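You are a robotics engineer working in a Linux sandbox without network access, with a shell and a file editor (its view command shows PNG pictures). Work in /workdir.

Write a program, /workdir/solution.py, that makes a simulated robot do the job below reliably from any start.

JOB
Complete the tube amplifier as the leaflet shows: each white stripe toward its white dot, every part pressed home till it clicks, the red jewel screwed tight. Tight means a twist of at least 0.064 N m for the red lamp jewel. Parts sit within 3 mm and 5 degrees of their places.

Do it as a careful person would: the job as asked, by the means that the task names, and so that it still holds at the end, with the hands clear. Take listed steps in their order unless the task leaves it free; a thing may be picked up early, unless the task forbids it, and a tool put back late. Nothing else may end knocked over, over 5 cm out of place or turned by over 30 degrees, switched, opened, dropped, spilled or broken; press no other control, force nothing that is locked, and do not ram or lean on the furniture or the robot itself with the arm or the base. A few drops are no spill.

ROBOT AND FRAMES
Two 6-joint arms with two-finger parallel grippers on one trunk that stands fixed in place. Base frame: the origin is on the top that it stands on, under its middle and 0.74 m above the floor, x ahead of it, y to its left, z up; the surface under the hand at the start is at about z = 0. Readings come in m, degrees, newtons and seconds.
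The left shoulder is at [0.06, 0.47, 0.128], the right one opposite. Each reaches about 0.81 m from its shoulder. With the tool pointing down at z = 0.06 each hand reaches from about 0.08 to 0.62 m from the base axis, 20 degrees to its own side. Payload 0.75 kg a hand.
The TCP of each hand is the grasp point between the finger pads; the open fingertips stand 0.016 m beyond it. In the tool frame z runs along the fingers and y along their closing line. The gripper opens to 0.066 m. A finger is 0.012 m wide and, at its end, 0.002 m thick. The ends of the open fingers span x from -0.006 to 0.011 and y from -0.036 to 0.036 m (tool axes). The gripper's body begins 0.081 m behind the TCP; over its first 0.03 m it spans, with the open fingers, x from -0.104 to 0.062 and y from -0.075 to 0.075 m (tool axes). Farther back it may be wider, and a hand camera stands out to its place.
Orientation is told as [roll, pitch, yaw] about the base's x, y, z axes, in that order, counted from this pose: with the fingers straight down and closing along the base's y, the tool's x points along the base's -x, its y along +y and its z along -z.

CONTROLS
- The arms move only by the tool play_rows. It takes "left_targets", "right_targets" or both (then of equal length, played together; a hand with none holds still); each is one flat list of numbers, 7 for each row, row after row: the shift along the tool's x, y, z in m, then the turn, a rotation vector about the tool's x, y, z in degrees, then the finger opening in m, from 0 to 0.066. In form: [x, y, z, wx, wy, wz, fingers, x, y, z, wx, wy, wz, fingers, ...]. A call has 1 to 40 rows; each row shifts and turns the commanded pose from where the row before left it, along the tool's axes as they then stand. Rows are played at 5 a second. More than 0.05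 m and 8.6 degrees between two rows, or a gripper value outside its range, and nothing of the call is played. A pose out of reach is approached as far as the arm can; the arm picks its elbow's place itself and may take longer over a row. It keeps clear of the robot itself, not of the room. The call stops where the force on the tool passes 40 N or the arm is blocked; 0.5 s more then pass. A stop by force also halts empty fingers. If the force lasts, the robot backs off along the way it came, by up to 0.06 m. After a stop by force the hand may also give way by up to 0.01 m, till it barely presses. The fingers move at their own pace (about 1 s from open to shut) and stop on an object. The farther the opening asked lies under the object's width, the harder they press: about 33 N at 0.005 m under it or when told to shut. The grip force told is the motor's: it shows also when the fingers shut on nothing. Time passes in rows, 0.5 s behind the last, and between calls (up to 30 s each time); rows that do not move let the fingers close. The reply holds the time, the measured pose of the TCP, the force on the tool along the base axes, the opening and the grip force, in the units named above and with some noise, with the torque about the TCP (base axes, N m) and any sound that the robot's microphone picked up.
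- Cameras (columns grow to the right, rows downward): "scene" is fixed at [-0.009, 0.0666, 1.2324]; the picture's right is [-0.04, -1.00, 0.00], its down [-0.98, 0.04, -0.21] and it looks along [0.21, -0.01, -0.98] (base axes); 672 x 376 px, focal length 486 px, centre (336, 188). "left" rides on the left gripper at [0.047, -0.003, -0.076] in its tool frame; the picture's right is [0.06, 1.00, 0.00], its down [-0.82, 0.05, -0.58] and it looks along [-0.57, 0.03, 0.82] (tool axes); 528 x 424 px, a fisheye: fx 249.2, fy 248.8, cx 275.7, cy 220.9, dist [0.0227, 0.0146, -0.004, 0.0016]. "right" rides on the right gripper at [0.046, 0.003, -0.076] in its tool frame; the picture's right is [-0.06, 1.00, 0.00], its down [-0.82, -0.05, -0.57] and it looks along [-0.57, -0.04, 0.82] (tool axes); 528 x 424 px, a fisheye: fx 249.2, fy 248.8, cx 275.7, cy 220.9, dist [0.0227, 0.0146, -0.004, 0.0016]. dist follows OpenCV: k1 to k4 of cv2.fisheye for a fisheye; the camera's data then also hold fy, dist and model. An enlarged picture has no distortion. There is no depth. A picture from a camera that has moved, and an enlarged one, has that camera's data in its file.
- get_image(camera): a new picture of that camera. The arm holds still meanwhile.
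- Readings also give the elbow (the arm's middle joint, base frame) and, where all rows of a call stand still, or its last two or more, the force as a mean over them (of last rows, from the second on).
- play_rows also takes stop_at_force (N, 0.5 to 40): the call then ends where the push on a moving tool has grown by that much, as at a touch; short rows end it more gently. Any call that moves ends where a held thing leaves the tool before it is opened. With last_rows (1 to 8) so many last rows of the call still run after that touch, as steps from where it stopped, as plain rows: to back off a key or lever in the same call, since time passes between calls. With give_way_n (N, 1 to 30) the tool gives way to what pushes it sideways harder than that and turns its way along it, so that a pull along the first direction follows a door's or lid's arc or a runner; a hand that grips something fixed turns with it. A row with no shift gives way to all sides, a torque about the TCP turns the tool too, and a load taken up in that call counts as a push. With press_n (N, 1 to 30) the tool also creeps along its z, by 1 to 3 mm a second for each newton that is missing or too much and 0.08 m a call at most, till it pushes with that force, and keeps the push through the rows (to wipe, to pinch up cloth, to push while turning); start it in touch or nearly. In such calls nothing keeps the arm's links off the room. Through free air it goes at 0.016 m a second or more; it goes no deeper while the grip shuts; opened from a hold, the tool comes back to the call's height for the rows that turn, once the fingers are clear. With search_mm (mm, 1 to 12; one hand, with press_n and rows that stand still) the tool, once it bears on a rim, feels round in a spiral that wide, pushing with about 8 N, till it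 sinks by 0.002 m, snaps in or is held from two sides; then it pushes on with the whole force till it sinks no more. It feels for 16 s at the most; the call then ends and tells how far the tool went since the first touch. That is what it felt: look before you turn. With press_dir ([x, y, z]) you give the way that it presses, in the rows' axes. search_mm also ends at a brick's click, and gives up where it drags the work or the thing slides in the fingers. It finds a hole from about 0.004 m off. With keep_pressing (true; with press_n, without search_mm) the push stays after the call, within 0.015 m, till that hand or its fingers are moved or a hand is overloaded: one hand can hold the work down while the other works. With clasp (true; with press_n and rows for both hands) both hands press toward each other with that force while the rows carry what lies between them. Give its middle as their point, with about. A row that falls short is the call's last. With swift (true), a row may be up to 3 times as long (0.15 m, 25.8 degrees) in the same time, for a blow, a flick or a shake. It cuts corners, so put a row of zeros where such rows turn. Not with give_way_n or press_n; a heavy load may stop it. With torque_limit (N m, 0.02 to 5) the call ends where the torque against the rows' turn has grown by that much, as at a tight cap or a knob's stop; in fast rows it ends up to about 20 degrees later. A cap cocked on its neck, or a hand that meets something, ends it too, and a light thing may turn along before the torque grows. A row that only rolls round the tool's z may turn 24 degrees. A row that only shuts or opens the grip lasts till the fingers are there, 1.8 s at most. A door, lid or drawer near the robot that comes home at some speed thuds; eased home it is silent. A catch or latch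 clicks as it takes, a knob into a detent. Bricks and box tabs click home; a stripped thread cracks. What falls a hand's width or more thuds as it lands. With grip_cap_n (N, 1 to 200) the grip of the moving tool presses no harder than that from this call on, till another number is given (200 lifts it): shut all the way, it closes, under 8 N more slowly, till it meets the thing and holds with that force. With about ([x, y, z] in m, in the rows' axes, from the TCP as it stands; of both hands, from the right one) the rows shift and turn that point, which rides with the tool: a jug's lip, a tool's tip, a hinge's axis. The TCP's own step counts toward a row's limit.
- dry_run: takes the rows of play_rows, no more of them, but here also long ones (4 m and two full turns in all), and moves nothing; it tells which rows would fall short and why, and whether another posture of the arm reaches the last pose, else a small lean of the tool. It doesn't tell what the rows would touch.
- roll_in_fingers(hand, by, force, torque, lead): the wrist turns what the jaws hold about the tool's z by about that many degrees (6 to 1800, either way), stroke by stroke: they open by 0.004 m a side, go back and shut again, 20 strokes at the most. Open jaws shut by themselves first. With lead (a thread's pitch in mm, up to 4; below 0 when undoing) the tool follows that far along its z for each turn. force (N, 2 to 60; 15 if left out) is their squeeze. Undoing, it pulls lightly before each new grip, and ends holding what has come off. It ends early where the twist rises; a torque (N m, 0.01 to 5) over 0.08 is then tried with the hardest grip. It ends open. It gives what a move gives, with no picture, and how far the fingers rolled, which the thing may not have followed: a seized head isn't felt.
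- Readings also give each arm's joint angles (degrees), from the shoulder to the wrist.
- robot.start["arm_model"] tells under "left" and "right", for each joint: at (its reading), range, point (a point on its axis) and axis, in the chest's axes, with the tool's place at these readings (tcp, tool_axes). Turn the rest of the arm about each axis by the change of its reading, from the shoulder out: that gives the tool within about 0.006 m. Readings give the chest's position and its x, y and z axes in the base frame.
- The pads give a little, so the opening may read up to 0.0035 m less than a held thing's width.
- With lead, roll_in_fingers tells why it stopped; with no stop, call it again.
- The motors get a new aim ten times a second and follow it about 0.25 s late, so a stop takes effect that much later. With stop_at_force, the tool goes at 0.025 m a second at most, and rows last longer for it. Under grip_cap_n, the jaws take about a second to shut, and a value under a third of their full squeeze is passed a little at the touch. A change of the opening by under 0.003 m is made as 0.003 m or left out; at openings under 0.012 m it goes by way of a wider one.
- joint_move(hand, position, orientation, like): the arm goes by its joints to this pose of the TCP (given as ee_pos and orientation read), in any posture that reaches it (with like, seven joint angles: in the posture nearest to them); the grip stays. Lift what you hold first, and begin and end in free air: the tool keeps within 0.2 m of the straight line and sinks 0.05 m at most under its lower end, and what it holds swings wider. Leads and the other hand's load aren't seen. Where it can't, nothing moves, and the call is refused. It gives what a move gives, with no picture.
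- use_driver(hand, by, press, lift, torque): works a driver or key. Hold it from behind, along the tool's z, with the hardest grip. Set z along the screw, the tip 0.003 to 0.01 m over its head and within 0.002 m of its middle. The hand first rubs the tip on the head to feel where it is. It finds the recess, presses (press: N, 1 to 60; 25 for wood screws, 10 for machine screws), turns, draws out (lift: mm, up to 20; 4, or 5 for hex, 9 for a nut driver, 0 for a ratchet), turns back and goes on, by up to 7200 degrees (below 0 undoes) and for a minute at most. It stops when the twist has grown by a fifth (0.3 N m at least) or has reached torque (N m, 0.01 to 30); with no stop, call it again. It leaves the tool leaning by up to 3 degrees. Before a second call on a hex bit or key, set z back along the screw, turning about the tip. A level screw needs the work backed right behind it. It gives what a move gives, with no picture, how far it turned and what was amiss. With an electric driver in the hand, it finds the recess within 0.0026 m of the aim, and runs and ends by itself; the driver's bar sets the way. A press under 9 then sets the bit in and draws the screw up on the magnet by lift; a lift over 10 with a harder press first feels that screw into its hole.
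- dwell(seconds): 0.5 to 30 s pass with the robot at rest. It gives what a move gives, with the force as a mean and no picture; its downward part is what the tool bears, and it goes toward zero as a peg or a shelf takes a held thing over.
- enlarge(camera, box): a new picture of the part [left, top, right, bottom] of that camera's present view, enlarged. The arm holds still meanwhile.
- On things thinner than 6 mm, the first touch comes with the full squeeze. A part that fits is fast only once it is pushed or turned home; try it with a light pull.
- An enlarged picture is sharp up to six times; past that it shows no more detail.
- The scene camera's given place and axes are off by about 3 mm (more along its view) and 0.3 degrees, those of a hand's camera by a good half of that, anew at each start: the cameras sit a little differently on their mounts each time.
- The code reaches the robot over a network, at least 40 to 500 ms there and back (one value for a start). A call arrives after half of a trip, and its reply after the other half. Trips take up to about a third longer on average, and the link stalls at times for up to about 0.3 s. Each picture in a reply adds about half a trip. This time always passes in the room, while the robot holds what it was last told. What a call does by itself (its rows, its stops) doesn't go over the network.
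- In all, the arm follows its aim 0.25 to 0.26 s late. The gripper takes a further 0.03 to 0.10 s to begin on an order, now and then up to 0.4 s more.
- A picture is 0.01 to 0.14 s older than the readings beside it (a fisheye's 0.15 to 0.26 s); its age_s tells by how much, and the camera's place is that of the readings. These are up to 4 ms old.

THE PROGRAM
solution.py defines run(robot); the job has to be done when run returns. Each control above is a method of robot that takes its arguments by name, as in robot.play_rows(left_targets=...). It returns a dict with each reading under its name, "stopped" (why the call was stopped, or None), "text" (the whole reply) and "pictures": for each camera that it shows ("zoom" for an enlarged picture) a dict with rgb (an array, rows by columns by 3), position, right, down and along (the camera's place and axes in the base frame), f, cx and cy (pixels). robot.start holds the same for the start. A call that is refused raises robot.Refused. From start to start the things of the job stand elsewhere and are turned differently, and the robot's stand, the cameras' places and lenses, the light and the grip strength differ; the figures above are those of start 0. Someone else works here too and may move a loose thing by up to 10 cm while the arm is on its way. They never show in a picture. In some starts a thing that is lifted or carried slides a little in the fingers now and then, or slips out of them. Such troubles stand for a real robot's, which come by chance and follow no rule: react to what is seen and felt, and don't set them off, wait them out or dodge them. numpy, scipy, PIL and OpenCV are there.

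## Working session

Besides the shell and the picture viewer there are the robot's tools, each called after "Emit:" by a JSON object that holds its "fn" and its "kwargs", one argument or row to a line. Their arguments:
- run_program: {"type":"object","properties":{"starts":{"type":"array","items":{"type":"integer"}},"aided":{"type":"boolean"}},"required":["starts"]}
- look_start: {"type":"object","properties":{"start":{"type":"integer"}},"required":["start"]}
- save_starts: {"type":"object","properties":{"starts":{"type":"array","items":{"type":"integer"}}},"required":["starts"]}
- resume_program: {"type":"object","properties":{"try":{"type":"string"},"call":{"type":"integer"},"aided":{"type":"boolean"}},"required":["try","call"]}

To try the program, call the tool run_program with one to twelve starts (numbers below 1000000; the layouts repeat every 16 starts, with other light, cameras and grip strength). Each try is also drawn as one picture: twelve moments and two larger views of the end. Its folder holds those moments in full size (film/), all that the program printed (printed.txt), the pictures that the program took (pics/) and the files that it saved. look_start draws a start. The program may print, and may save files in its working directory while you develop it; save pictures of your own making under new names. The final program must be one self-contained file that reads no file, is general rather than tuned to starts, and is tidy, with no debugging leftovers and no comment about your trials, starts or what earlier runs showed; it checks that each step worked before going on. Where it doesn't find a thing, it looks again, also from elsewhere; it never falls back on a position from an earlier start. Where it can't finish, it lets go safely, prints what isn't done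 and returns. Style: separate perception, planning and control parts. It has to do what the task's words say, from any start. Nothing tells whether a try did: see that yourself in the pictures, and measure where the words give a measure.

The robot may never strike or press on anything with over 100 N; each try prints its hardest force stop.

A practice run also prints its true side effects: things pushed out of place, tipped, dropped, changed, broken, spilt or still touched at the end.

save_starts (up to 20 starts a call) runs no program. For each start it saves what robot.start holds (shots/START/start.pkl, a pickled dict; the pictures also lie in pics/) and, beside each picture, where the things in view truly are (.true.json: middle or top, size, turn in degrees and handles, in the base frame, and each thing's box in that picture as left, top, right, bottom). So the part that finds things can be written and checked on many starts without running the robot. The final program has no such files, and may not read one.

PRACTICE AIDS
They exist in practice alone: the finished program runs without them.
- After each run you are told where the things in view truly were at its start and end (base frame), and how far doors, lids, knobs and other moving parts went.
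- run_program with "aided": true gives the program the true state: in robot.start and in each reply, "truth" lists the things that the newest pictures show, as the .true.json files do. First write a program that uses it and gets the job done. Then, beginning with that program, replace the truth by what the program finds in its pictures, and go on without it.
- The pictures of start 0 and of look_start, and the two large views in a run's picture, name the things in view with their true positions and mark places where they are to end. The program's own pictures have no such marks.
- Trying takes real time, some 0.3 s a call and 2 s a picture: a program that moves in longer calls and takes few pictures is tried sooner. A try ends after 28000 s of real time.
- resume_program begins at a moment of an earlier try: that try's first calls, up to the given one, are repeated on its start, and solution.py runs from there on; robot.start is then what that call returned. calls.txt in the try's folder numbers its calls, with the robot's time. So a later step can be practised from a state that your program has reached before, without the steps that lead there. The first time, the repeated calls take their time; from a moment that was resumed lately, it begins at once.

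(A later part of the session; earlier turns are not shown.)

```bash
cd /workdir; ls; ls dev | head -100; cmp solution.py dev/final_v1.py && echo same; wc -l src/*; cat dev/cfg.txt
```

```text
data
dev
pics
runs
shots
solution.py
src
src_ctx10a
src_ctx4
src_ctx5
src_ctx7a
src_ctx8a
src_ctx9a
start0
__pycache__
ba.py
ba0.pkl
ba1.pkl
ba2.pkl
ba2.py
ba3.py
base.py
build.py
cal.pkl
cal.py
cal2.py
cal3.py
cfg.txt
chassis.py
data.py
devtools.py
e1.py
e2.py
e20.py
e21.py
e3.py
e4.py
e5.py
e6.py
e7.py
ed.py
ends.py
fake.py
final_v1.py
h1.py
h2.py
h3.py
h4.py
h5.py
ins.sh
kin
lg.sh
lib.py
lint.py
m1.py
ovd.py
rv.py
sag.py
t1.py
t10.py
t11.py
t12.py
t13.py
t14.py
t15.py
t16.py
t17.py
t18.py
t19.py
t2.py
t20.py
t21.py
t22.py
t23.py
t3.py
t30.py
t31.py
t32.py
t33.py
t34.py
t35.py
t36.py
t37.py
t38.py
t39.py
t4.py
t40.py
t41.py
t42.py
t43.py
t44.py
t5.py
t50.py
t51.py
t52.py
t53.py
t54.py
t55.py
t56.py
t57.py
t58.py
t59.py
t6.py
t60.py
t61.py
t62.py
t63.py
t64.py
t65.py
t66.py
t67.py
t68.py
t7.py
t8.py
same
    30 src/s0_head.py
   184 src/s1_geometry.py
   127 src/s2_job.py
   133 src/s3_kinematics.py
   105 src/s3b_body.py
   186 src/s4_view.py
   267 src/s5_parts.py
   219 src/s5b_search.py
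    69 src/s5c_obstacles.py
   489 src/s6_plan.py
   318 src/s7_arm.py
   200 src/s8_observe.py
   440 src/s9_steps.py
  2767 total
{'fails':14,'att':8}
```

```bash
cd /workdir; cat src/s0_head.py src/s1_geometry.py src/s2_job.py
```

```text
"""Assemble the tube amplifier with two arms.

The file has four parts: the description of the job, perception, planning and control.
Places are given in the chassis frame: its origin is on the table under the middle of the
chassis, x points from the knobs to the transformers, y to the left and z up. Lengths are
in metres, joint angles in degrees and all other angles in radians.
"""
import re
from collections import Counter
from contextlib import suppress
from copy import copy
from dataclasses import dataclass, field, replace
from functools import cache, cached_property, lru_cache, partial

import cv2
import numpy as np
from scipy import ndimage
from scipy.linalg import block_diag
from scipy.optimize import least_squares
from scipy.sparse.csgraph import dijkstra
from scipy.spatial import ConvexHull
from scipy.spatial.transform import Rotation

cv2.setNumThreads(1)


class Failed(Exception):
    """A step did not work; the message tells why."""


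# ======================================================================================
# Geometry. Poses are 4 x 4 matrices; most helpers also take whole stacks of them.
# ======================================================================================

X_AXIS, Y_AXIS, UP = np.eye(3)
TOOL_DOWN = np.diag([-1.0, 1.0, -1.0])
MM = 0.001
rad = np.radians


def rot_about(axis, angle):
    i, j = (axis + 1) % 3, (axis + 2) % 3
    turn = np.zeros((*np.shape(angle), 3, 3))
    turn[..., axis, axis] = 1
    turn[..., i, i] = turn[..., j, j] = np.cos(angle)
    turn[..., j, i] = np.sin(angle)
    turn[..., i, j] = -turn[..., j, i]
    return turn


rot_x, rot_y, rot_z = (partial(rot_about, axis) for axis in range(3))


def rot(vector):
    return Rotation.from_rotvec(np.array(vector, float)).as_matrix()


def rot_vector(matrix):
    return Rotation.from_matrix(matrix).as_rotvec()


def turned(rotation, vector):
    return (rotation @ np.asarray(vector, float)[..., None])[..., 0]


def frame(rotation=np.eye(3), position=(0, 0, 0)):
    position = np.asarray(position, float)
    pose = np.zeros((*np.broadcast_shapes(rotation.shape[:-2], position.shape[:-1]), 4, 4))
    pose[..., :3, :3], pose[..., :3, 3], pose[..., 3, 3] = rotation, position, 1
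    return pose


def place(pose):
    return pose[..., :3, 3]


def axes(pose):
    return pose[..., :3, :3]


def pointing(pose):
    return pose[..., :3, 2]


def inverse(pose):
    back = np.swapaxes(axes(pose), -1, -2)
    return frame(back, -turned(back, place(pose)))


def transform(pose, points):
    """One point or a list of points, carried by one pose or by each of a stack."""
    points = np.asarray(points, float)
    if points.ndim == 1:
        return axes(pose) @ points + place(pose)
    return points @ np.swapaxes(axes(pose), -1, -2) + place(pose)[..., None, :]


def shifted(pose, shift):
    return frame(axes(pose), place(pose) + shift)


def backed_off(pose, distance):
    return shifted(pose, -distance * pointing(pose))


def nudged(pose, step, about):
    """The pose turned by step[:3] about a point and shifted by step[3:]."""
    turn = rot(step[:3])
    return frame(turn @ axes(pose), turn @ (place(pose) - about) + about + step[3:])


def length(vector):
    return np.linalg.norm(vector, axis=-1)


def dot(a, b):
    return np.sum(a * b, -1)


def unit(vector):
    return vector / (length(vector)[..., None] + 1e-12)


def angle_between(a, b):
    return np.arccos(np.clip(dot(unit(a), unit(b)), -1, 1))


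def axes_from(z_axis, x_hint):
    """Right-handed axes with the given z and an x as near to the hint as can be."""
    z = unit(np.asarray(z_axis, float))
    y = unit(np.cross(z, x_hint + np.array([1e-6, 2e-6, 3e-6])))
    return np.stack([np.cross(y, z), y, np.broadcast_to(z, y.shape)], -1)


def pose_gap(a, b):
    """Distance and angle between two poses."""
    cosine = (np.sum(axes(a) * axes(b), (-1, -2)) - 1) / 2
    return length(place(a) - place(b)), np.arccos(np.clip(cosine, -1, 1))


def straight_line(start, end, step, turn_step=rad(6)):
    """Poses from after the start up to the end, evenly spaced."""
    shift, turn = place(end) - place(start), rot_vector(axes(start).T @ axes(end))
    count = max(1, int(np.ceil(max(length(shift) / step, length(turn) / turn_step))))
    share = np.arange(1, count + 1)[:, None] / count
    return frame(axes(start) @ rot(turn * share), place(start) + shift * share)


def level_directions(angles):
    return np.stack([np.cos(angles), np.sin(angles), np.zeros(np.shape(angles))], -1)


def circle(centre, radius, count):
    """Points of a level circle with their outward normals."""
    normals = level_directions(np.arange(count) * 2 * np.pi / count)
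    return np.asarray(centre) + radius * normals, normals


def grid(*values):
    """Every combination of the given values, one in each row."""
    return np.stack(np.meshgrid(*values, indexing="ij"), -1).reshape(-1, len(values))


class Solid:
    """A convex body, given by its corners."""

    def __init__(self, corners, planes=None):
        self.corners = np.asarray(corners, float)
        self.planes = np.unique(ConvexHull(self.corners).equations.round(7), axis=0) if planes is None else planes
        self.low, self.high = self.corners.min(0), self.corners.max(0)

    @staticmethod
    def box(xs, ys, zs):
        return Solid(grid(xs, ys, zs))

    @staticmethod
    def turned_on_lathe(profile, at=(0, 0), sides=16):
        """The body round an upright axis with the given (height, radius) corners."""
        return Solid(np.concatenate([circle((*at, z), r, sides)[0] for z, r in profile]))

    @staticmethod
    def around(points):
        """A body with 26 faces that holds all the points."""
        normals = unit(np.delete(grid(*[(-1, 0, 1)] * 3), 13, 0))
        return Solid(points, np.c_[normals, -(points @ normals.T).max(0)])

    def moved(self, pose):
        normals = self.planes[:, :3] @ axes(pose).T
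        return Solid(transform(pose, self.corners), np.c_[normals, self.planes[:, 3] - normals @ place(pose)])

    def shrunk(self, margin):
        return Solid(self.corners, self.planes + [0, 0, 0, margin])

    def distance(self, points):
        """A lower bound of the points' distance; negative inside."""
        return (self.planes[:, :3] @ points.T + self.planes[:, 3:]).max(0)

    def hides(self, points, eye, margin=0.0):
        """Which points cannot be seen from the eye for this body, grown by the margin."""
        near = self.planes[:, :3] @ points.T + self.planes[:, 3:] - margin
        far = (self.planes[:, :3] @ eye + self.planes[:, 3] - margin)[:, None]
        crossing = near / np.where(near == far, 1e-12, near - far)
        enters = np.where(near > 0, np.where(far > 0, 2, crossing), 0).max(0)
        leaves = np.where((near <= 0) & (far > 0), crossing, 1).min(0)
        return enters < leaves


def hidden(solids, points, eye, margin=0.0):
    out = np.zeros(len(points), bool)
    for solid in solids:
        out |= solid.hides(points, eye, margin)
    return out


# ======================================================================================
# The job: the kit and its parts, measured on the things themselves
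# ======================================================================================

BOARD_TOP, DECK = 0.009, 0.057
BOARD_AREA, DECK_AREA = np.array([[-0.152, -0.42], [0.128, 0.42]]), np.array([[-0.105, -0.18], [0.105, 0.18]])
DECK_MIDDLE = np.array([0.0, 0.0, DECK])
CAPACITOR_SOCKETS = [(0.07, y) for y in (-0.011, -0.065)]
OCTAL_SOCKETS = [(-0.004, y) for y in (0.143, 0.077, 0.011, -0.055, -0.136)]
NOVAL_SOCKETS = [(-0.069, y) for y in (0.149, 0.095, 0.041)]
KNOB_SHAFTS = [(-0.066, y) for y in (-0.013, -0.059, -0.105)]
LAMP_POST = (-0.072, -0.157)
OCTAL_TOP, NOVAL_TOP = DECK + 0.0127, DECK + 0.007
SHAFT_TOP, POST_TOP = DECK + 0.015, DECK + 0.0125
WHITE_DOTS = ([(-0.025, y) for _, y in OCTAL_SOCKETS] + [(-0.088, y) for _, y in NOVAL_SOCKETS]
              + [(-0.084, y) for _, y in KNOB_SHAFTS])


def transformer(right, left, top):
    return Solid(np.r_[grid((0.055, 0.085), (right, left), (DECK, top)),
                       grid((0.042, 0.098), (right + 0.003, left - 0.003), (DECK, top - 0.008))])


def stubs(places, radius, top):
    return [Solid.turned_on_lathe([(0, radius), (top, radius)], at, sides=12) for at in places]


CHASSIS = [Solid.box(*DECK_AREA.T, (0, DECK)), transformer(0.11, 0.172, 0.119),
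           transformer(0.034, 0.096, 0.119), transformer(-0.172, -0.1, 0.129)]
FITTINGS = (stubs(CAPACITOR_SOCKETS + OCTAL_SOCKETS, 0.016, OCTAL_TOP) + stubs(NOVAL_SOCKETS, 0.0115, NOVAL_TOP)
            + stubs(KNOB_SHAFTS, 0.003, SHAFT_TOP) + stubs([LAMP_POST], 0.005, POST_TOP))
BOARD = ([Solid.box(*BOARD_AREA.T, (-0.01, BOARD_TOP))]
         + stubs([(0.078, 0.246), (-0.012, 0.246), (-0.012, 0.316), (-0.012, 0.386), (-0.102, 0.386)], 0.02, 0.024)
         + stubs([(-0.102, 0.246), (-0.102, 0.316)], 0.016, 0.022)
         + stubs([(-0.117, y) for y in (-0.244, -0.314, -0.384)], 0.016, 0.018))


def within(area, points):
    return np.all((points[..., :2] > area[0]) & (points[..., :2] < area[1]), -1)


def ground_height(points):
    """The height of the table, the board or the deck under the points."""
    return np.where(within(DECK_AREA, points), DECK, within(BOARD_AREA, points) * BOARD_TOP)


class Kind:
    """A kind of part: a body round its z axis, with z = 0 at the end that goes in first.

    Sizes are given in millimetres as (height, radius) pairs. `opaque` and `glass` are lists of
    convex outlines; `rims` are the circles that show as edges; `tints` name the colours of some
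    stretches of the surface; `stripe` runs along the side that faces the part's x axis. The
    fingers may hold it between the two heights `holds`, where it is `width` wide.
    """

    def __init__(self, name, opaque, glass=(), *, rims, tints, holds, width, stripe=None, stands=False):
        self.name, self.holds, self.width, self.stands = name, np.array(holds) * MM, width * MM, stands
        self.outlines = [np.array(o) * MM for o in (*opaque, *glass)]
        self.solids = [Solid.turned_on_lathe(o, sides=24) for o in self.outlines]
        self.opaque, self.domed = self.solids[:len(opaque)], bool(glass)
        self.rims = np.array(rims) * MM
        self.tints = {tint: np.array(stretch) * MM for tint, stretch in tints.items()}
        self.stripe = None if stripe is None else np.array(stripe) * MM
        self.height, self.radius = np.concatenate(self.outlines).max(0)
        self.middle, self.short = UP * self.height / 2, self.height < 0.03


OCTAL_BASE, OCTAL_STRIPE = [[(0, 2.8), (1.2, 4), (13, 4)], [(13, 16), (35, 16)]], [(14, 16.2), (33, 16.2)]
CAPACITOR = Kind("blue capacitor", [[(0, 5.1), (1, 6), (11, 6)], [(11, 16), (67, 16)]],
                 rims=[(0, 5.1), (11, 16), (18, 16.2), (20, 16.2), (58, 16.2), (60, 16.2), (67, 16), (67.2, 13.3)],
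                 tints={"blue": [(23, 16), (55, 16)]}, holds=(19, 54), width=32)
POWER_TUBE = Kind("black power tube", OCTAL_BASE, [[(35, 14.5), (85, 14.5), (89, 13), (91.3, 10), (93, 4)]],
                  rims=[(13, 16), (35, 16), (45, 13.2), (77.5, 13.2)],
                  tints={"black": [(15, 16), (33, 16)]}, holds=(42, 76), width=29, stripe=OCTAL_STRIPE)
RECTIFIER = Kind("brown rectifier", OCTAL_BASE, [[(35, 17.5), (98, 17.5), (102.5, 15.6), (105.3, 12), (107, 5)]],
                 rims=[(13, 16), (35, 16), (47, 16), (88.5, 16)],
                 tints={"brown": [(15, 16), (33, 16)]}, holds=(43, 88), width=35, stripe=OCTAL_STRIPE)
SMALL_TUBE = Kind("small tube", [[(6.2, 10.3), (10.2, 10.3)]],
                  [[(10.2, 10.3), (50.5, 10.3), (53.5, 9), (55.3, 6.5), (56.5, 3)]],
                  rims=[(6.2, 10.2), (10.2, 10.2), (17.5, 8.8), (44, 8.8)],
                  tints={"dusky": [(20, 3), (42, 3)], "cream": [(7.2, 10.3), (9.2, 10.3)]},
                  holds=(12, 42), width=20.6, stripe=[(11.3, 10.6), (24, 10.6)])
SHIELD = Kind("tube shield", [[(0, 13.5), (59.8, 13.5)], [(59.8, 13), (62, 13)]],
              rims=[(0, 13.5), (0, 11.5), (59.9, 13.2), (62, 13), (62, 5.9)],
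              tints={"grey": [(4, 13.5), (58, 13.5), (62, 13), (62, 7)]}, holds=(8, 50), width=27, stands=True)
KNOB = Kind("pointer knob", [[(0, 12.9), (15.6, 12.9)], [(15.6, 12.05), (18.9, 12.05)]],
            rims=[(0, 12.9), (0, 3.5), (15.6, 12.9), (18.9, 12.05)],
            tints={"black": [(0, 6), (0, 12.9), (15.6, 12.9), (18.9, 12.05), (18.9, 4)]},
            holds=(9.5, 9.5), width=25.8, stripe=[(19.3, 12), (19.3, 2)], stands=True)
JEWEL = Kind("red jewel", [[(0, 10.2), (13, 10.2)], [(13, 8.5), (15.8, 8), (18.2, 6.6), (20.1, 4.6), (21.3, 2)]],
             rims=[(0, 10.2), (0, 6), (13, 10.2), (13, 8.5)], tints={"red": [(14, 8.5), (18.2, 6.6), (21.3, 2)]},
             holds=(9.5, 9.5), width=20.2, stands=True)


@dataclass(eq=False)
class Seat:
    """Where a part is at home. On its way down it may be caught from `entry` over home on, and it is
    surely in at `deep`. It is tried up to `play` to the side, and pushed in the grip with up to `push`
    newtons."""
    name: str
    kind: Kind
    pose: np.ndarray
    entry: float
    deep: float
    play: float
    push: float


def seats(kind, places, above_deck, entry, deep=3.5, play=1.8, push=34):
    """Seats from sizes in millimetres. Every white dot lies on the -x side of its seat."""
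    return [Seat(f"{kind.name} {number}" if len(places) > 1 else kind.name, kind,
                 frame(rot_z(np.pi), (x, y, DECK + above_deck * MM)), entry * MM, deep * MM, play * MM, push)
            for number, (x, y) in enumerate(places, 1)]


# In the leaflet's order.
SEATS = (seats(CAPACITOR, CAPACITOR_SOCKETS, 0.8, entry=11.2, deep=9.3)
         + seats(POWER_TUBE, OCTAL_SOCKETS[:4], -0.7, entry=13.4)
         + seats(RECTIFIER, OCTAL_SOCKETS[4:], -0.7, entry=13.4)
         + seats(SMALL_TUBE, NOVAL_SOCKETS, 1.7, entry=6.8)
         + seats(SHIELD, NOVAL_SOCKETS, 0.0, entry=58, deep=40, play=1.2, push=0)
         + seats(KNOB, KNOB_SHAFTS, -0.6, entry=15.5, push=24)
         + seats(JEWEL, [LAMP_POST], 0.0, entry=12.5, deep=6, push=0))
KIT = Counter(seat.kind for seat in SEATS)
JEWEL_TWIST = 0.064
```

```bash
cd /workdir; cat src/s6_plan.py
```

```text
# ======================================================================================
# Planning
# ======================================================================================

TABLE = Solid.box((-0.6, 0.6), (-1.0, 1.0), (-0.2, 0.0))
# Furniture may stand beside the table and behind it.
BEYOND_TABLE = [Solid.box(xs, ys, (0.0, 1.0)) for xs, ys in
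                (((-0.2, 0.6), (0.705, 1.0)), ((-0.2, 0.6), (-1.0, -0.705)), ((0.4, 0.6), (-1.0, 1.0)))]
# Parts may lie anywhere without having been seen, so the hands travel above this slab.
CLUTTER = Solid.box((-0.6, 0.6), (-1.0, 1.0), (-0.2, 0.035))
TRAVEL_GAP, HEADROOM, APPROACH, HOVER, DRAG_LENGTH = 0.02, 0.5, 0.06, 0.012, 0.025
JOINT_LEVERS = rad(np.array([0.45, 0.45, 0.35, 0.15, 0.2, 0.08]))
LOOK_TURN = rot_y(rad(10))
REGRASP_COST, TURNS, FROM_ABOVE = 1.5, 36, rad(52)
HANDOVER_ZONE = np.array([[-0.24, -0.16, 0.08], [-0.1, 0.16, 0.2]])


@dataclass
class Scene:
    """What is known to stand where. `letdowns` are sightings of parts that could not be picked up."""
    fixed: list
    obstacles: list = field(default_factory=list)
    loose: list = field(default_factory=list)
    seated: dict = field(default_factory=dict)
    letdowns: list = field(default_factory=list)

    def parts(self):
        return self.loose + list(self.seated.values())

    def on_deck(self):
        return CHASSIS + [solid for part in self.seated.values() for solid in part.solids()]

    def in_the_way(self, seat):
        """The loose parts that stand in or beside a seat."""
        column = Solid.turned_on_lathe([(0, seat.kind.radius), (0.15, seat.kind.radius)]).moved(seat.pose)
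        return [part for part in self.loose if column.distance(part.axis()).min() < part.kind.radius + 0.008]

    def neighbours(self, parts):
        """The other loose parts that lie close beside any of these."""
        return [other for other in self.loose if other not in parts
                and any(length(other.axis()[:, None] - part.axis()).min() < 0.055 for part in parts)]

    def solids(self, without=None, tight=False):
        """The obstacles' bodies err on the large side; `tight` takes that margin off."""
        parts = [part for part in self.parts() if part is not without]
        return (self.fixed + [solid.shrunk(0.009 * tight) for solid in self.obstacles]
                + [solid for part in parts for solid in part.solids()])


@dataclass
class Move:
    """A planned tool pose for an arm, with the fingers' opening on the way there."""
    arm: object
    pose: np.ndarray
    opening: float
    cost: float


def joint_distance(a, b):
    """Roughly how far the arm sweeps between two sets of joint angles."""
    return length((a - b) * JOINT_LEVERS)


def cheapest(costs, surcharge, chunk=60):
    """The index and the total of the lowest cost, where surcharge(indices) is dear to work out."""
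    order, best, best_cost = np.argsort(costs), None, np.inf
    order = order[np.isfinite(costs[order])]
    for first in range(0, len(order), chunk):
        batch = order[first:first + chunk]
        if costs[batch[0]] >= best_cost - 0.1 - 0.01 * first / chunk:
            break
        totals = costs[batch] + surcharge(batch)
        if totals.min() < best_cost:
            best, best_cost = batch[np.argmin(totals)], totals.min()
    return best, best_cost


def crowding(gaps, least, ample):
    """The cost of coming near to things: nothing from an ample gap on, endless under the least."""
    return np.where(gaps < least, np.inf, 3 * np.clip((ample - gaps) / (ample - least), 0, None) ** 2)


def strain(kin, poses):
    """The cost of nearness to the arm's limits, for each row of poses that are gone through."""
    return crowding(kin.room(kin.joints_for(poses)).min(-1), 0.0, 12.0) / 3


def grasps(heights, tilts, depths):
    """Tool poses in a part's frame. The pads meet its axis at a height, a depth beyond the TCP; the
    tool is tilted from the part's top and turned round it. Returns the poses, heights, tilts, depths."""
    height, tilt, depth, turn = grid(heights, tilts, depths, np.arange(TURNS) * 2 * np.pi / TURNS).T
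    rotation = rot_z(turn) @ rot_y(tilt) @ TOOL_DOWN
    pads = turned(rotation, PAD + UP * depth[:, None])
    return frame(rotation, UP * height[:, None] - pads), height, tilt, depth


def grasp_tilt(grip):
    """The angle between the tool and the direction in which the held part goes in."""
    return np.arccos(np.clip(-grip[..., 2, 2], -1, 1))


def open_for(kind, spare=0.014):
    return round(float(kind.width + spare), 3)


def astride(kind):
    """The opening at which the fingertips bear on a part's top."""
    return round(0.6 * kind.width, 3)


def random_turns(rng, count):
    return Rotation.from_quat(rng.normal(size=(count, 4))).as_matrix()


class Planner:
    """Chooses grasps, places and paths. It moves nothing."""

    def __init__(self, scene, arms):
        self.scene, self.arms, self.rng = scene, arms, np.random.default_rng(0)
        self.failed_moves = []

    def other(self, arm):
        return self.arms[1 - self.arms.index(arm)]

    def between_arms(self):
        return np.mean([arm.kin.true_shoulder for arm in self.arms], 0) * Y_AXIS

    def surroundings(self, arm, without=None):
        return self.scene.solids(without) + self.other(arm).solids()

    @staticmethod
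    def gaps(arm, poses, balls, solids):
        """For each row of poses: how near the arm comes to the solids."""
        joints = arm.kin.joints_for(poses)
        return arm_gaps(arm.kin, joints.reshape(-1, 6), balls, solids).reshape(joints.shape[:-1]).min(-1)

    @staticmethod
    def joint_travel(arm, poses):
        return joint_distance(arm.kin.joints_for(poses), arm.joints())

    def bad_memories(self, arm, poses):
        """The cost of being like a move that has failed."""
        gaps = [pose_gap(poses, move.pose) for move in self.failed_moves if move.arm is arm]
        return sum(3 * np.exp(-(shift / 0.03) ** 2 - (turn / rad(30)) ** 2) for shift, turn in gaps)

    def can_stand(self, arm, pose):
        return (arm.kin.room(arm.kin.joints_for(pose)) > 0
                and self.gaps(arm, pose[None, None], arm.balls(), self.surroundings(arm))[0] > 0.01)

    # ---- paths

    def path(self, arm, goal):
        """Joint angles that lead to the goal with room to spare, or None."""
        start, balls = arm.joints(), arm.balls()
        solids = self.surroundings(arm) + [CLUTTER]
        ends = np.stack([start, goal])
        end_gaps = np.stack([arm_gaps(arm.kin, ends, balls, solids[:-1]), arm_gaps(arm.kin, ends, balls, solids[-1:])])

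        def clear(joints):
            from_ends = joint_distance(joints[:, None], ends)
            needed = np.minimum(end_gaps[:, None] - 0.002 + 0.12 * from_ends, TRAVEL_GAP).min(-1)
            return ((arm_gaps(arm.kin, joints, balls, solids[:-1]) > needed[0])
                    & (arm_gaps(arm.kin, joints, balls, solids[-1:]) > needed[1]))

        def passable(a, b):
            return clear(np.linspace(a, b, int(joint_distance(a, b) / 0.015) + 3)[1:-1]).all()

        def usable(nodes):
            places = place(arm.kin.true_pose(nodes))
            over_table = within(TABLE_AREA, places) & (places[:, 2] < HEADROOM)
            return nodes[over_table & (arm.kin.room(nodes) > 0) & clear(nodes)]

        if passable(start, goal):
            return [goal]
        for spread in (12, 30, 6, 50, 20):
            nodes = usable(self.stepping_stones(arm.kin, start, goal, spread))
            route = shortest_route(np.r_[ends, nodes[:70]], passable)
            if route:
                return route
        return shortest_route(np.array([*ends, *self.winding_way(ends, usable, passable)]), passable)

    def stepping_stones(self, kin, start, goal, spread):
        """Joint angles that a path might pass: lifted or drawn back from the ends, and scattered between them."""
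        poses = kin.true_pose(np.linspace(start, goal, 5))
        lifted = [shifted(poses, UP * rise) for rise in (0.03, 0.07, 0.12, 0.18)]
        lifted += [backed_off(poses[::4], distance) for distance in (0.04, 0.1)]
        scattered = self.rng.normal(start + (goal - start) * self.rng.uniform(-0.1, 1.1, (150, 1)), spread)
        return np.r_[kin.joints_for(np.concatenate(lifted)), [PARKED], scattered]

    def winding_way(self, ends, usable, passable):
        """Joint angles that lead out of a cramped place: from both ends, trees of short legs are grown
        till they meet. A tree is a list of branches, and a branch a list of joint angles."""
        def nearest(tree, joints):
            return min(tree, key=lambda branch: joint_distance(branch[-1], joints))

        growing, other = [[ends[0]]], [[ends[1]]]
        for _ in range(600):
            picks = [growing[k] for k in self.rng.integers(len(growing), size=3)]
            tip = max(picks, key=lambda branch: joint_distance(branch[0], branch[-1]))[-1]
            for joints in usable(self.rng.normal(tip, 0.04 / JOINT_LEVERS, (20, 6)))[:1]:
                near, far = nearest(growing, joints), nearest(other, joints)
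                if passable(near[-1], joints):
                    growing.append([*near, joints])
                    if passable(joints, far[-1]):
                        return [*near[1:], joints, *far[1:]]
            growing, other = other, growing
        return []

    # ---- looking

    def watch(self, arm, part, count=12000):
        """A move from which the arm's camera sees a part at the other hand from the white dots' side."""
        holder = self.other(arm)
        points = transform(part.pose, np.linspace(0, part.kind.height, 5)[:, None] * UP)
        low, high = [-rad(85), rad(5), 0.17, -np.pi], [rad(85), rad(55), 0.36, np.pi]
        azimuth, rise, distance, roll = self.rng.uniform(low, high, (count, 4)).T
        directions = np.cos(rise)[:, None] * level_directions(np.pi + azimuth) + np.sin(rise)[:, None] * UP
        eyes = part.middle + directions * distance[:, None]
        rotation = axes_from(-directions, UP) @ rot_z(roll) @ LOOK_TURN
        poses = frame(rotation, eyes - rotation @ place(arm.kin.mount))
        costs = ((azimuth / rad(45)) ** 2 + ((rise - rad(22)) / rad(22)) ** 2 + 10 * (distance - 0.17)
                 + 3 * (angle_between(directions, holder.eye() - part.middle) < rad(35))
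                 + 0.6 * self.joint_travel(arm, poses) + strain(arm.kin, poses[:, None]) / 2)
        sweep = Solid.turned_on_lathe([(-0.24, 0.13), (-0.07, 0.13)]).moved(holder.pose())
        solids, balls = self.surroundings(arm) + [sweep, CLUTTER], hand_balls(WIDE_OPEN)
        blinds = [solid for solid in self.scene.solids(part) if solid.distance(points).min() > 0]
        blinds += holder.solids(loaded=False)[2:]

        def surcharge(batch):
            extra = crowding(self.gaps(arm, poses[batch, None], balls, solids), 0.012, 0.025)
            for k in np.flatnonzero(np.isfinite(extra)):
                extra[k] += 5 * np.mean(hidden(solids_between(blinds, points, eyes[batch[k]]), points, eyes[batch[k]]))
            return extra

        best, cost = cheapest(costs, surcharge, chunk=30)
        return None if best is None else Move(arm, poses[best], WIDE_OPEN, cost)

    # ---- seating

    def seating_costs(self, arm, seat, poses):
        """The cost of seating a part for each of the tool's poses with the part at home."""
        stages = np.stack([poses, shifted(poses, UP * (seat.entry + HOVER)), backed_off(poses, 0.045)], 1)
        tilt = np.arccos(np.clip(-pointing(poses)[:, 2], -1, 1))
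        costs = strain(arm.kin, stages) + (tilt / rad(6 if seat.kind is JEWEL else 16)) ** 2
        usable = np.isfinite(costs) & (tilt < rad(48))
        costs[~usable] = np.inf
        if usable.any():
            gaps = self.gaps(arm, stages[usable], hand_balls(open_for(seat.kind, 0.01)), self.scene.solids())
            costs[usable] += crowding(gaps, 0.0005, 0.008) / (3 if seat.kind.short else 1)
        return costs

    def seating(self, arm, seat):
        """The move that takes the held part home, or None if this grasp will not do. While the stripe
        has not been found, the side that was seen least is turned to the other hand's camera."""
        part = arm.held
        rolls = ROLLS[:1] if part.stripe_seen else ROLLS[::5]
        poses = seat.pose @ inverse(arm.grip @ frame(rot_z(rolls)))
        costs = self.seating_costs(arm, seat, poses)
        travel = self.joint_travel(arm, poses) + 0.3 * pose_gap(poses, arm.pose())[1]
        if part.kind.stripe is not None and not part.stripe_seen:
            x, y, _ = transform(inverse(seat.pose), self.other(arm).eye())
            aside = round(np.arctan2(y, x) / ROLLS[1]) if np.hypot(x, y) < 0.37 else 0
            unseen = np.roll(ndimage.uniform_filter1d(part.unseen, len(ROLLS) // 5, mode="wrap"), -aside)[::5]
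            travel += 6 * (1 - unseen / unseen.max())
            costs[(unseen < 0.4 * unseen.max()) & (rolls > 0)] = np.inf
        best = np.argmin(costs + travel)
        return Move(arm, poses[best], arm.opening, costs[best]) if np.isfinite(costs[best]) else None

    @lru_cache(4)
    def grasp_options(self, seat, roll_known):
        """For each arm: grasps of the part and what it costs to get it home from each."""
        kind = seat.kind
        (low, high), depths = kind.holds, np.array([9.5] if kind.short else [3, 7, 10, 12.5]) * MM
        final, _, final_tilt, _ = grasps([high], rad(np.arange(-40, 41, 8)), depths[:1])
        final_costs = {}
        for arm in self.arms:
            costs = self.seating_costs(arm, seat, seat.pose @ final).reshape(-1, TURNS)
            costs = np.minimum(ndimage.maximum_filter1d(costs, 3, mode="wrap"), costs + 1.5)
            if kind.stripe is None:
                costs[:] = costs.min(1, keepdims=True)
            elif not roll_known:
                costs[:] = np.minimum(costs, costs.min(1, keepdims=True) + 3 * REGRASP_COST).mean(1, keepdims=True)
            final_costs[arm] = costs.ravel()
        options = {}
        for arm in self.arms:
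            own, others = final_costs[arm].min(), final_costs[self.other(arm)].min()
            if kind.short:
                tilts = rad(np.r_[45, 50, 75:181:15])
                poses, _, tilt, _ = grasps([high], np.r_[tilts, -tilts], depths)
                set_down = min(own, others) + REGRASP_COST + (tilt / rad(30)) ** 2
                handed_on = (min(others, own + REGRASP_COST) + REGRASP_COST + 1
                             + ((np.abs(tilt) - rad(140)) / rad(70)) ** 2)
                least = rad(130 if kind is JEWEL else 70)
                costs = np.where(np.abs(tilt) < FROM_ABOVE, set_down, np.where(np.abs(tilt) > least, handed_on, np.inf))
            else:
                tilts = rad(np.arange(45, 136, 15))
                poses, height, tilt, depth = grasps(np.linspace(low, high, 5), np.r_[tilts, -tilts], depths)
                share = (height - low) / (high - low)
                from_low = (others + REGRASP_COST + 3 * np.abs(share - 0.25) + 0.4 * (tilt < 0)
                            + ((np.abs(tilt) - rad(100)) / rad(50)) ** 2)
                from_high = own + 2 * REGRASP_COST + 2 * (1 - share) + ((np.abs(tilt) - rad(80)) / rad(60)) ** 2
                costs = np.minimum(np.where(share < 0.6, from_low, np.inf), np.where(share > 0.6, from_high, np.inf))
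                costs += ((depth - depths[0]) / 0.008) ** 2
            stood_up = min(own, others) + REGRASP_COST + (final_tilt / rad(30)) ** 2 if kind.stands else np.inf
            options[arm] = np.r_[final, poses], np.r_[np.minimum(final_costs[arm], stood_up), costs]
        return options

    def top_press(self, seat):
        """The move that sets a hand's fingertips on the top of a part in its seat, or None."""
        poses = seat.pose @ grasps([seat.kind.height], rad([-16, -8, 0, 8, 16]), [FINGER_TIP])[0]
        moves = []
        for arm in self.arms:
            costs = self.seating_costs(arm, seat, poses) + self.joint_travel(arm, poses)
            moves.append(Move(arm, poses[np.argmin(costs)], astride(seat.kind), costs.min()))
        return min((move for move in moves if np.isfinite(move.cost)), key=lambda move: move.cost, default=None)

    def stroke(self, seat):
        """An arm and the tool poses with which it turns a seated part clockwise, as far as there is room."""
        tilts = rad(np.arange(-24, 25, 4))
        poses = seat.pose @ grasps(seat.kind.holds[:1] + 2.5 * MM, tilts, [10 * MM])[0]
        solids, balls = self.scene.solids(self.scene.seated[seat]), hand_balls(open_for(seat.kind, 0.01))
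        options = []
        for arm in self.arms:
            gaps = self.gaps(arm, poses[:, None], balls, solids)
            costs = strain(arm.kin, poses[:, None]) + crowding(gaps, 0.001, 0.008)
            costs = costs.reshape(-1, TURNS) + (tilts[:, None] / rad(20)) ** 2 + 3 * pose_gap(arm.pose(), seat.pose)[0]
            for count in (9, 7, 5):
                worst = ndimage.maximum_filter1d(costs, count, mode="wrap") + 9 / count
                row, middle = np.unravel_index(np.argmin(worst), worst.shape)
                turns = (middle + count // 2 - np.arange(count)) % TURNS
                options.append((worst[row, middle], arm, poses[row * TURNS + turns]))
        cost, arm, poses = min(options, key=lambda option: option[0])
        return (arm, poses) if np.isfinite(cost) else None

    # ---- picking up and putting down

    def pick(self, arm, part, seat, tight=False):
        """The best move to take a loose part for a seat, or None. In a tight place the fingers may
        brush things, and any grasp will do, as the part can be set down elsewhere."""
        poses, costs = self.grasp_options(seat, part.roll_known)[arm]
        poses, costs = part.pose @ poses, np.minimum(costs, 5 * REGRASP_COST) if tight else costs
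        steep = (pointing(poses)[:, 2] < -0.45) & np.isfinite(costs)
        poses, costs = poses[steep], costs[steep]
        stages = np.stack([shifted(poses, 0.02 * UP), *(backed_off(poses, k * APPROACH / 2) for k in range(3))], 1)
        costs = costs + strain(arm.kin, stages) + (np.arccos(-pointing(poses)[:, 2].clip(-1, 1)) / rad(45)) ** 2
        shift, turn = pose_gap(stages[:, 3], arm.pose())
        costs += 0.5 * np.minimum(turn / rad(20) + shift / 0.03, 1) + self.bad_memories(arm, poses)
        solids, least, best_move = self.scene.solids(part, tight), -0.002 if tight else 0.0005, None
        for spare, penalty in ((0.016, 0.0), (0.007, 0.7)):
            opening = open_for(part.kind, spare)
            best, cost = cheapest(costs + penalty, lambda batch: crowding(
                self.gaps(arm, stages[batch, 1:], hand_balls(opening), solids), least, 0.005) / 2)
            if best is not None and (best_move is None or cost < best_move.cost):
                best_move = Move(arm, poses[best], opening, cost)
        return best_move

    def drag(self, part, count=3000):
        """A move that sets the fingertips on a loose part, with the level shift that gives the part the
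        most room; or None."""
        solids, opening = self.scene.solids(part, tight=True), astride(part.kind)
        body, shifts = part_balls(part.kind, part.pose), circle((0, 0, 0), DRAG_LENGTH, 16)[0]
        walls = [solid for solid in solids if solid.high[2] > ground_height(part.middle) + 0.003]
        rooms = gap_to_solids(body[:, :3] + shifts[:, None], body[:, 3], walls)
        shift, top = shifts[np.argmax(rooms)], max(solid.high[2] for solid in part.solids())
        rotation = axes_from(self.rng.normal(-UP, 0.25, (count, 3)), self.rng.normal(size=(count, 3)))
        poses = frame(rotation, [*part.middle[:2], top - 0.1 * part.kind.width] - rotation @ (PAD + UP * FINGER_TIP))
        stages = np.stack([poses, shifted(poses, shift), shifted(poses, 0.03 * UP)], 1)
        costs = length(rotation[:, 2, :2] / [0.5, 0.2]) ** 2 + 4 * (pointing(part.pose) @ rotation)[:, 1] ** 2
        moves = []
        for arm in self.arms:
            best, cost = cheapest(costs + strain(arm.kin, stages), lambda batch: crowding(
                self.gaps(arm, stages[batch], hand_balls(opening), solids), -0.001, 0.005))
            if best is not None and rooms.max() > 0:
                moves.append(Move(arm, poses[best], opening, cost))
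        return (min(moves, key=lambda move: move.cost), shift) if moves else None

    def put_down(self, arm, count=6000):
        """A move that sets the held part on a free spot between the arms, or None. It is stood up if it
        can stand, and else laid down. Where the grasp does not allow that, it is let go at a slant."""
        kind, rng = arm.held.kind, self.rng
        spots = rng.uniform([-0.27, -0.42, 0], [0.08, 0.42, 0], (count, 3))
        spots[:, 2] = ground_height(spots)
        rim = spots[:, None] + circle((0, 0, 0), kind.height / 2 + 0.025, 8)[0]
        flat = np.all(ground_height(rim) == spots[:, 2:], 1) & (spots[:, 2] < DECK)
        upright = kind.stands & (rng.random(count) < 0.8)
        slant = np.where(upright, kind.short * rng.uniform(0, rad(16), count), rad(50) * rng.uniform(-1, 1, count) ** 3)
        toward_tool = np.arctan2(-arm.grip[2, 1], -arm.grip[2, 0])
        rolls = -toward_tool + rng.normal(0, 0.25 / max(np.sin(grasp_tilt(arm.grip)), 0.1), count)
        turns = rot_y(-slant - ~upright * np.pi / 2) @ rot_z(rolls)
        lowest = (turns[:, 2] @ np.concatenate([solid.corners for solid in kind.solids]).T).min(1)
        rests = frame(turns, -turned(turns, kind.middle) * [1, 1, 0] - np.outer(lowest, UP))
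        poses = frame(rot_z(rng.uniform(0, 2 * np.pi, count)), spots) @ rests @ inverse(arm.grip)
        stages = np.stack([poses, shifted(poses, 0.03 * UP), backed_off(poses, APPROACH)], 1)
        solids, opening = self.scene.solids(), open_for(kind)
        room = gap_to_solids(spots[:, None] + 0.01 * UP, kind.height / 2,
                             [solid for solid in solids if solid.high[2] > BOARD_TOP], enough=0.07)
        costs = (np.where(flat, 5 * ~upright + (slant / rad(12)) ** 2, np.inf) + strain(arm.kin, stages)
                 + np.arccos(-pointing(poses)[:, 2].clip(-1, 1)) ** 2 + crowding(room, 0.015, 0.07)
                 + 8 * length(spots - self.between_arms() - [-0.2, 0, 0]))
        best, cost = cheapest(costs, lambda batch: crowding(
            self.gaps(arm, stages[batch], hand_balls(opening), solids), -0.001, 0.004) / 3)
        return None if best is None else Move(arm, poses[best], opening, cost)

    # ---- handing over

    def handover(self, giver, seat):
        """Moves for the giver and the taker that bring both hands to the held part, or None."""
        taker, kind = self.other(giver), giver.held.kind
        options = self.grasp_options(seat, giver.held.roll_known)[taker]
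        opening, closed = open_for(kind), open_for(kind, 0)
        if kind.stands and grasp_tilt(giver.grip) < (FROM_ABOVE + rad(8) if kind.short else rad(30)):
            return None
        finite = np.flatnonzero(np.isfinite(options[1]) & (grasp_tilt(options[0]) < (FROM_ABOVE if kind.short else 4)))
        if not len(finite):
            return None
        finite = finite[np.argsort(options[1][finite] + self.rng.uniform(0, 0.2, len(finite)))][:900]
        meetings, balls = giver.grip @ options[0][finite], hand_balls(opening)
        gaps = [gap_to_solids(transform(backed_off(relative, back), balls[:, :3]), balls[:, 3], hand_solids(closed))
                for relative in (meetings, inverse(meetings)) for back in (0, 0.025, 0.05)]
        costs = options[1][finite] + crowding(np.min(gaps, 0), 0.002, 0.012)
        chosen = np.argsort(costs)[:60:3]
        meetings, costs = meetings[chosen], costs[chosen]

        middle = self.between_arms()
        gives = frame(random_turns(self.rng, 3000), middle + self.rng.uniform(*HANDOVER_ZONE, (3000, 3)))
        gives = np.r_[gives, [giver.pose()]]
        give_stages = np.stack([gives, backed_off(gives, 0.05)], 1)
        travel = self.joint_travel(giver, gives)
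        give_costs = (strain(giver.kin, give_stages) + 6 * place(gives)[:, 2] + 0.4 * travel + 0.3 * (travel > 0.01)
                      + 2 * length((place(gives) - middle - HANDOVER_ZONE.mean(0))[:, :2])
                      + crowding(-pointing(gives)[:, 2], -0.4, 0.5) / 2)
        usable = np.argsort(give_costs)[:500]
        give_stages, give_costs = give_stages[usable], give_costs[usable]
        takes = (give_stages[:, None, 0] @ meetings).reshape(-1, 4, 4)
        take_stages = np.stack([takes, backed_off(takes, APPROACH)], 1)
        costs = ((give_costs[:, None] + costs).ravel() + strain(taker.kin, take_stages)
                 + crowding(-pointing(takes)[:, 2], -0.4, 0.5) / 2)
        solids = self.scene.solids() + [CLUTTER]

        def surcharge(batch):
            mine = give_stages[batch // len(meetings)]
            gaps = np.minimum(self.gaps(giver, mine, np.r_[balls, giver.cargo()], solids),
                              self.gaps(taker, take_stages[batch], balls, solids))
            return crowding(np.minimum(gaps, links_gap(giver.kin, mine[:, 0], taker.kin, takes[batch])), 0.012, 0.025)

        best, cost = cheapest(costs, surcharge)
        if best is None:
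            return None
        return (Move(giver, give_stages[best // len(meetings), 0], giver.opening, cost),
                Move(taker, takes[best], opening, cost))


def links_gap(kin, poses, other_kin, other_poses):
    """How near each arm's forearm comes to the other arm's forearm and hand."""
    chains = [k.true_chain(k.joints_for(p)) for k, p in ((kin, poses), (other_kin, other_poses))]
    gaps, radii = [], np.r_[[FOREARM_RADIUS] * 7, 0.06, 0.09, 0.06, 0.03]
    for (elbow, wrist, _), (far_elbow, far_wrist, far_tool) in (chains, chains[::-1]):
        along = np.stack([*np.linspace(far_elbow, far_wrist, 6), *np.linspace(far_wrist, place(far_tool), 5)], 1)
        gaps.append(gap_to_link(along, radii, elbow, wrist, FOREARM_RADIUS))
    return np.minimum(*gaps)


def solids_between(solids, points, eye):
    """Those of the solids that may stand between the eye and the points."""
    low, high = np.minimum(points.min(0), eye) - 0.005, np.maximum(points.max(0), eye) + 0.005
    return [solid for solid in solids if np.all(solid.low < high) and np.all(solid.high > low)]


def shortest_route(nodes, passable):
    """The shortest way from the first node to the second; its legs are tested only when needed."""
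    distances = joint_distance(nodes[:, None], nodes) + 0.05
    tested = set()
    for _ in range(150):
        before = dijkstra(distances, indices=0, return_predecessors=True)[1]
        if before[1] < 0:
            break
        route = [1]
        while route[0]:
            route.insert(0, before[route[0]])
        for a, b in zip(route, route[1:]):
            if (a, b) not in tested and not passable(nodes[a], nodes[b]):
                distances[a, b] = distances[b, a] = np.inf
                break
            tested.add((a, b))
        else:
            return list(nodes[route[1:]])
    return None
```

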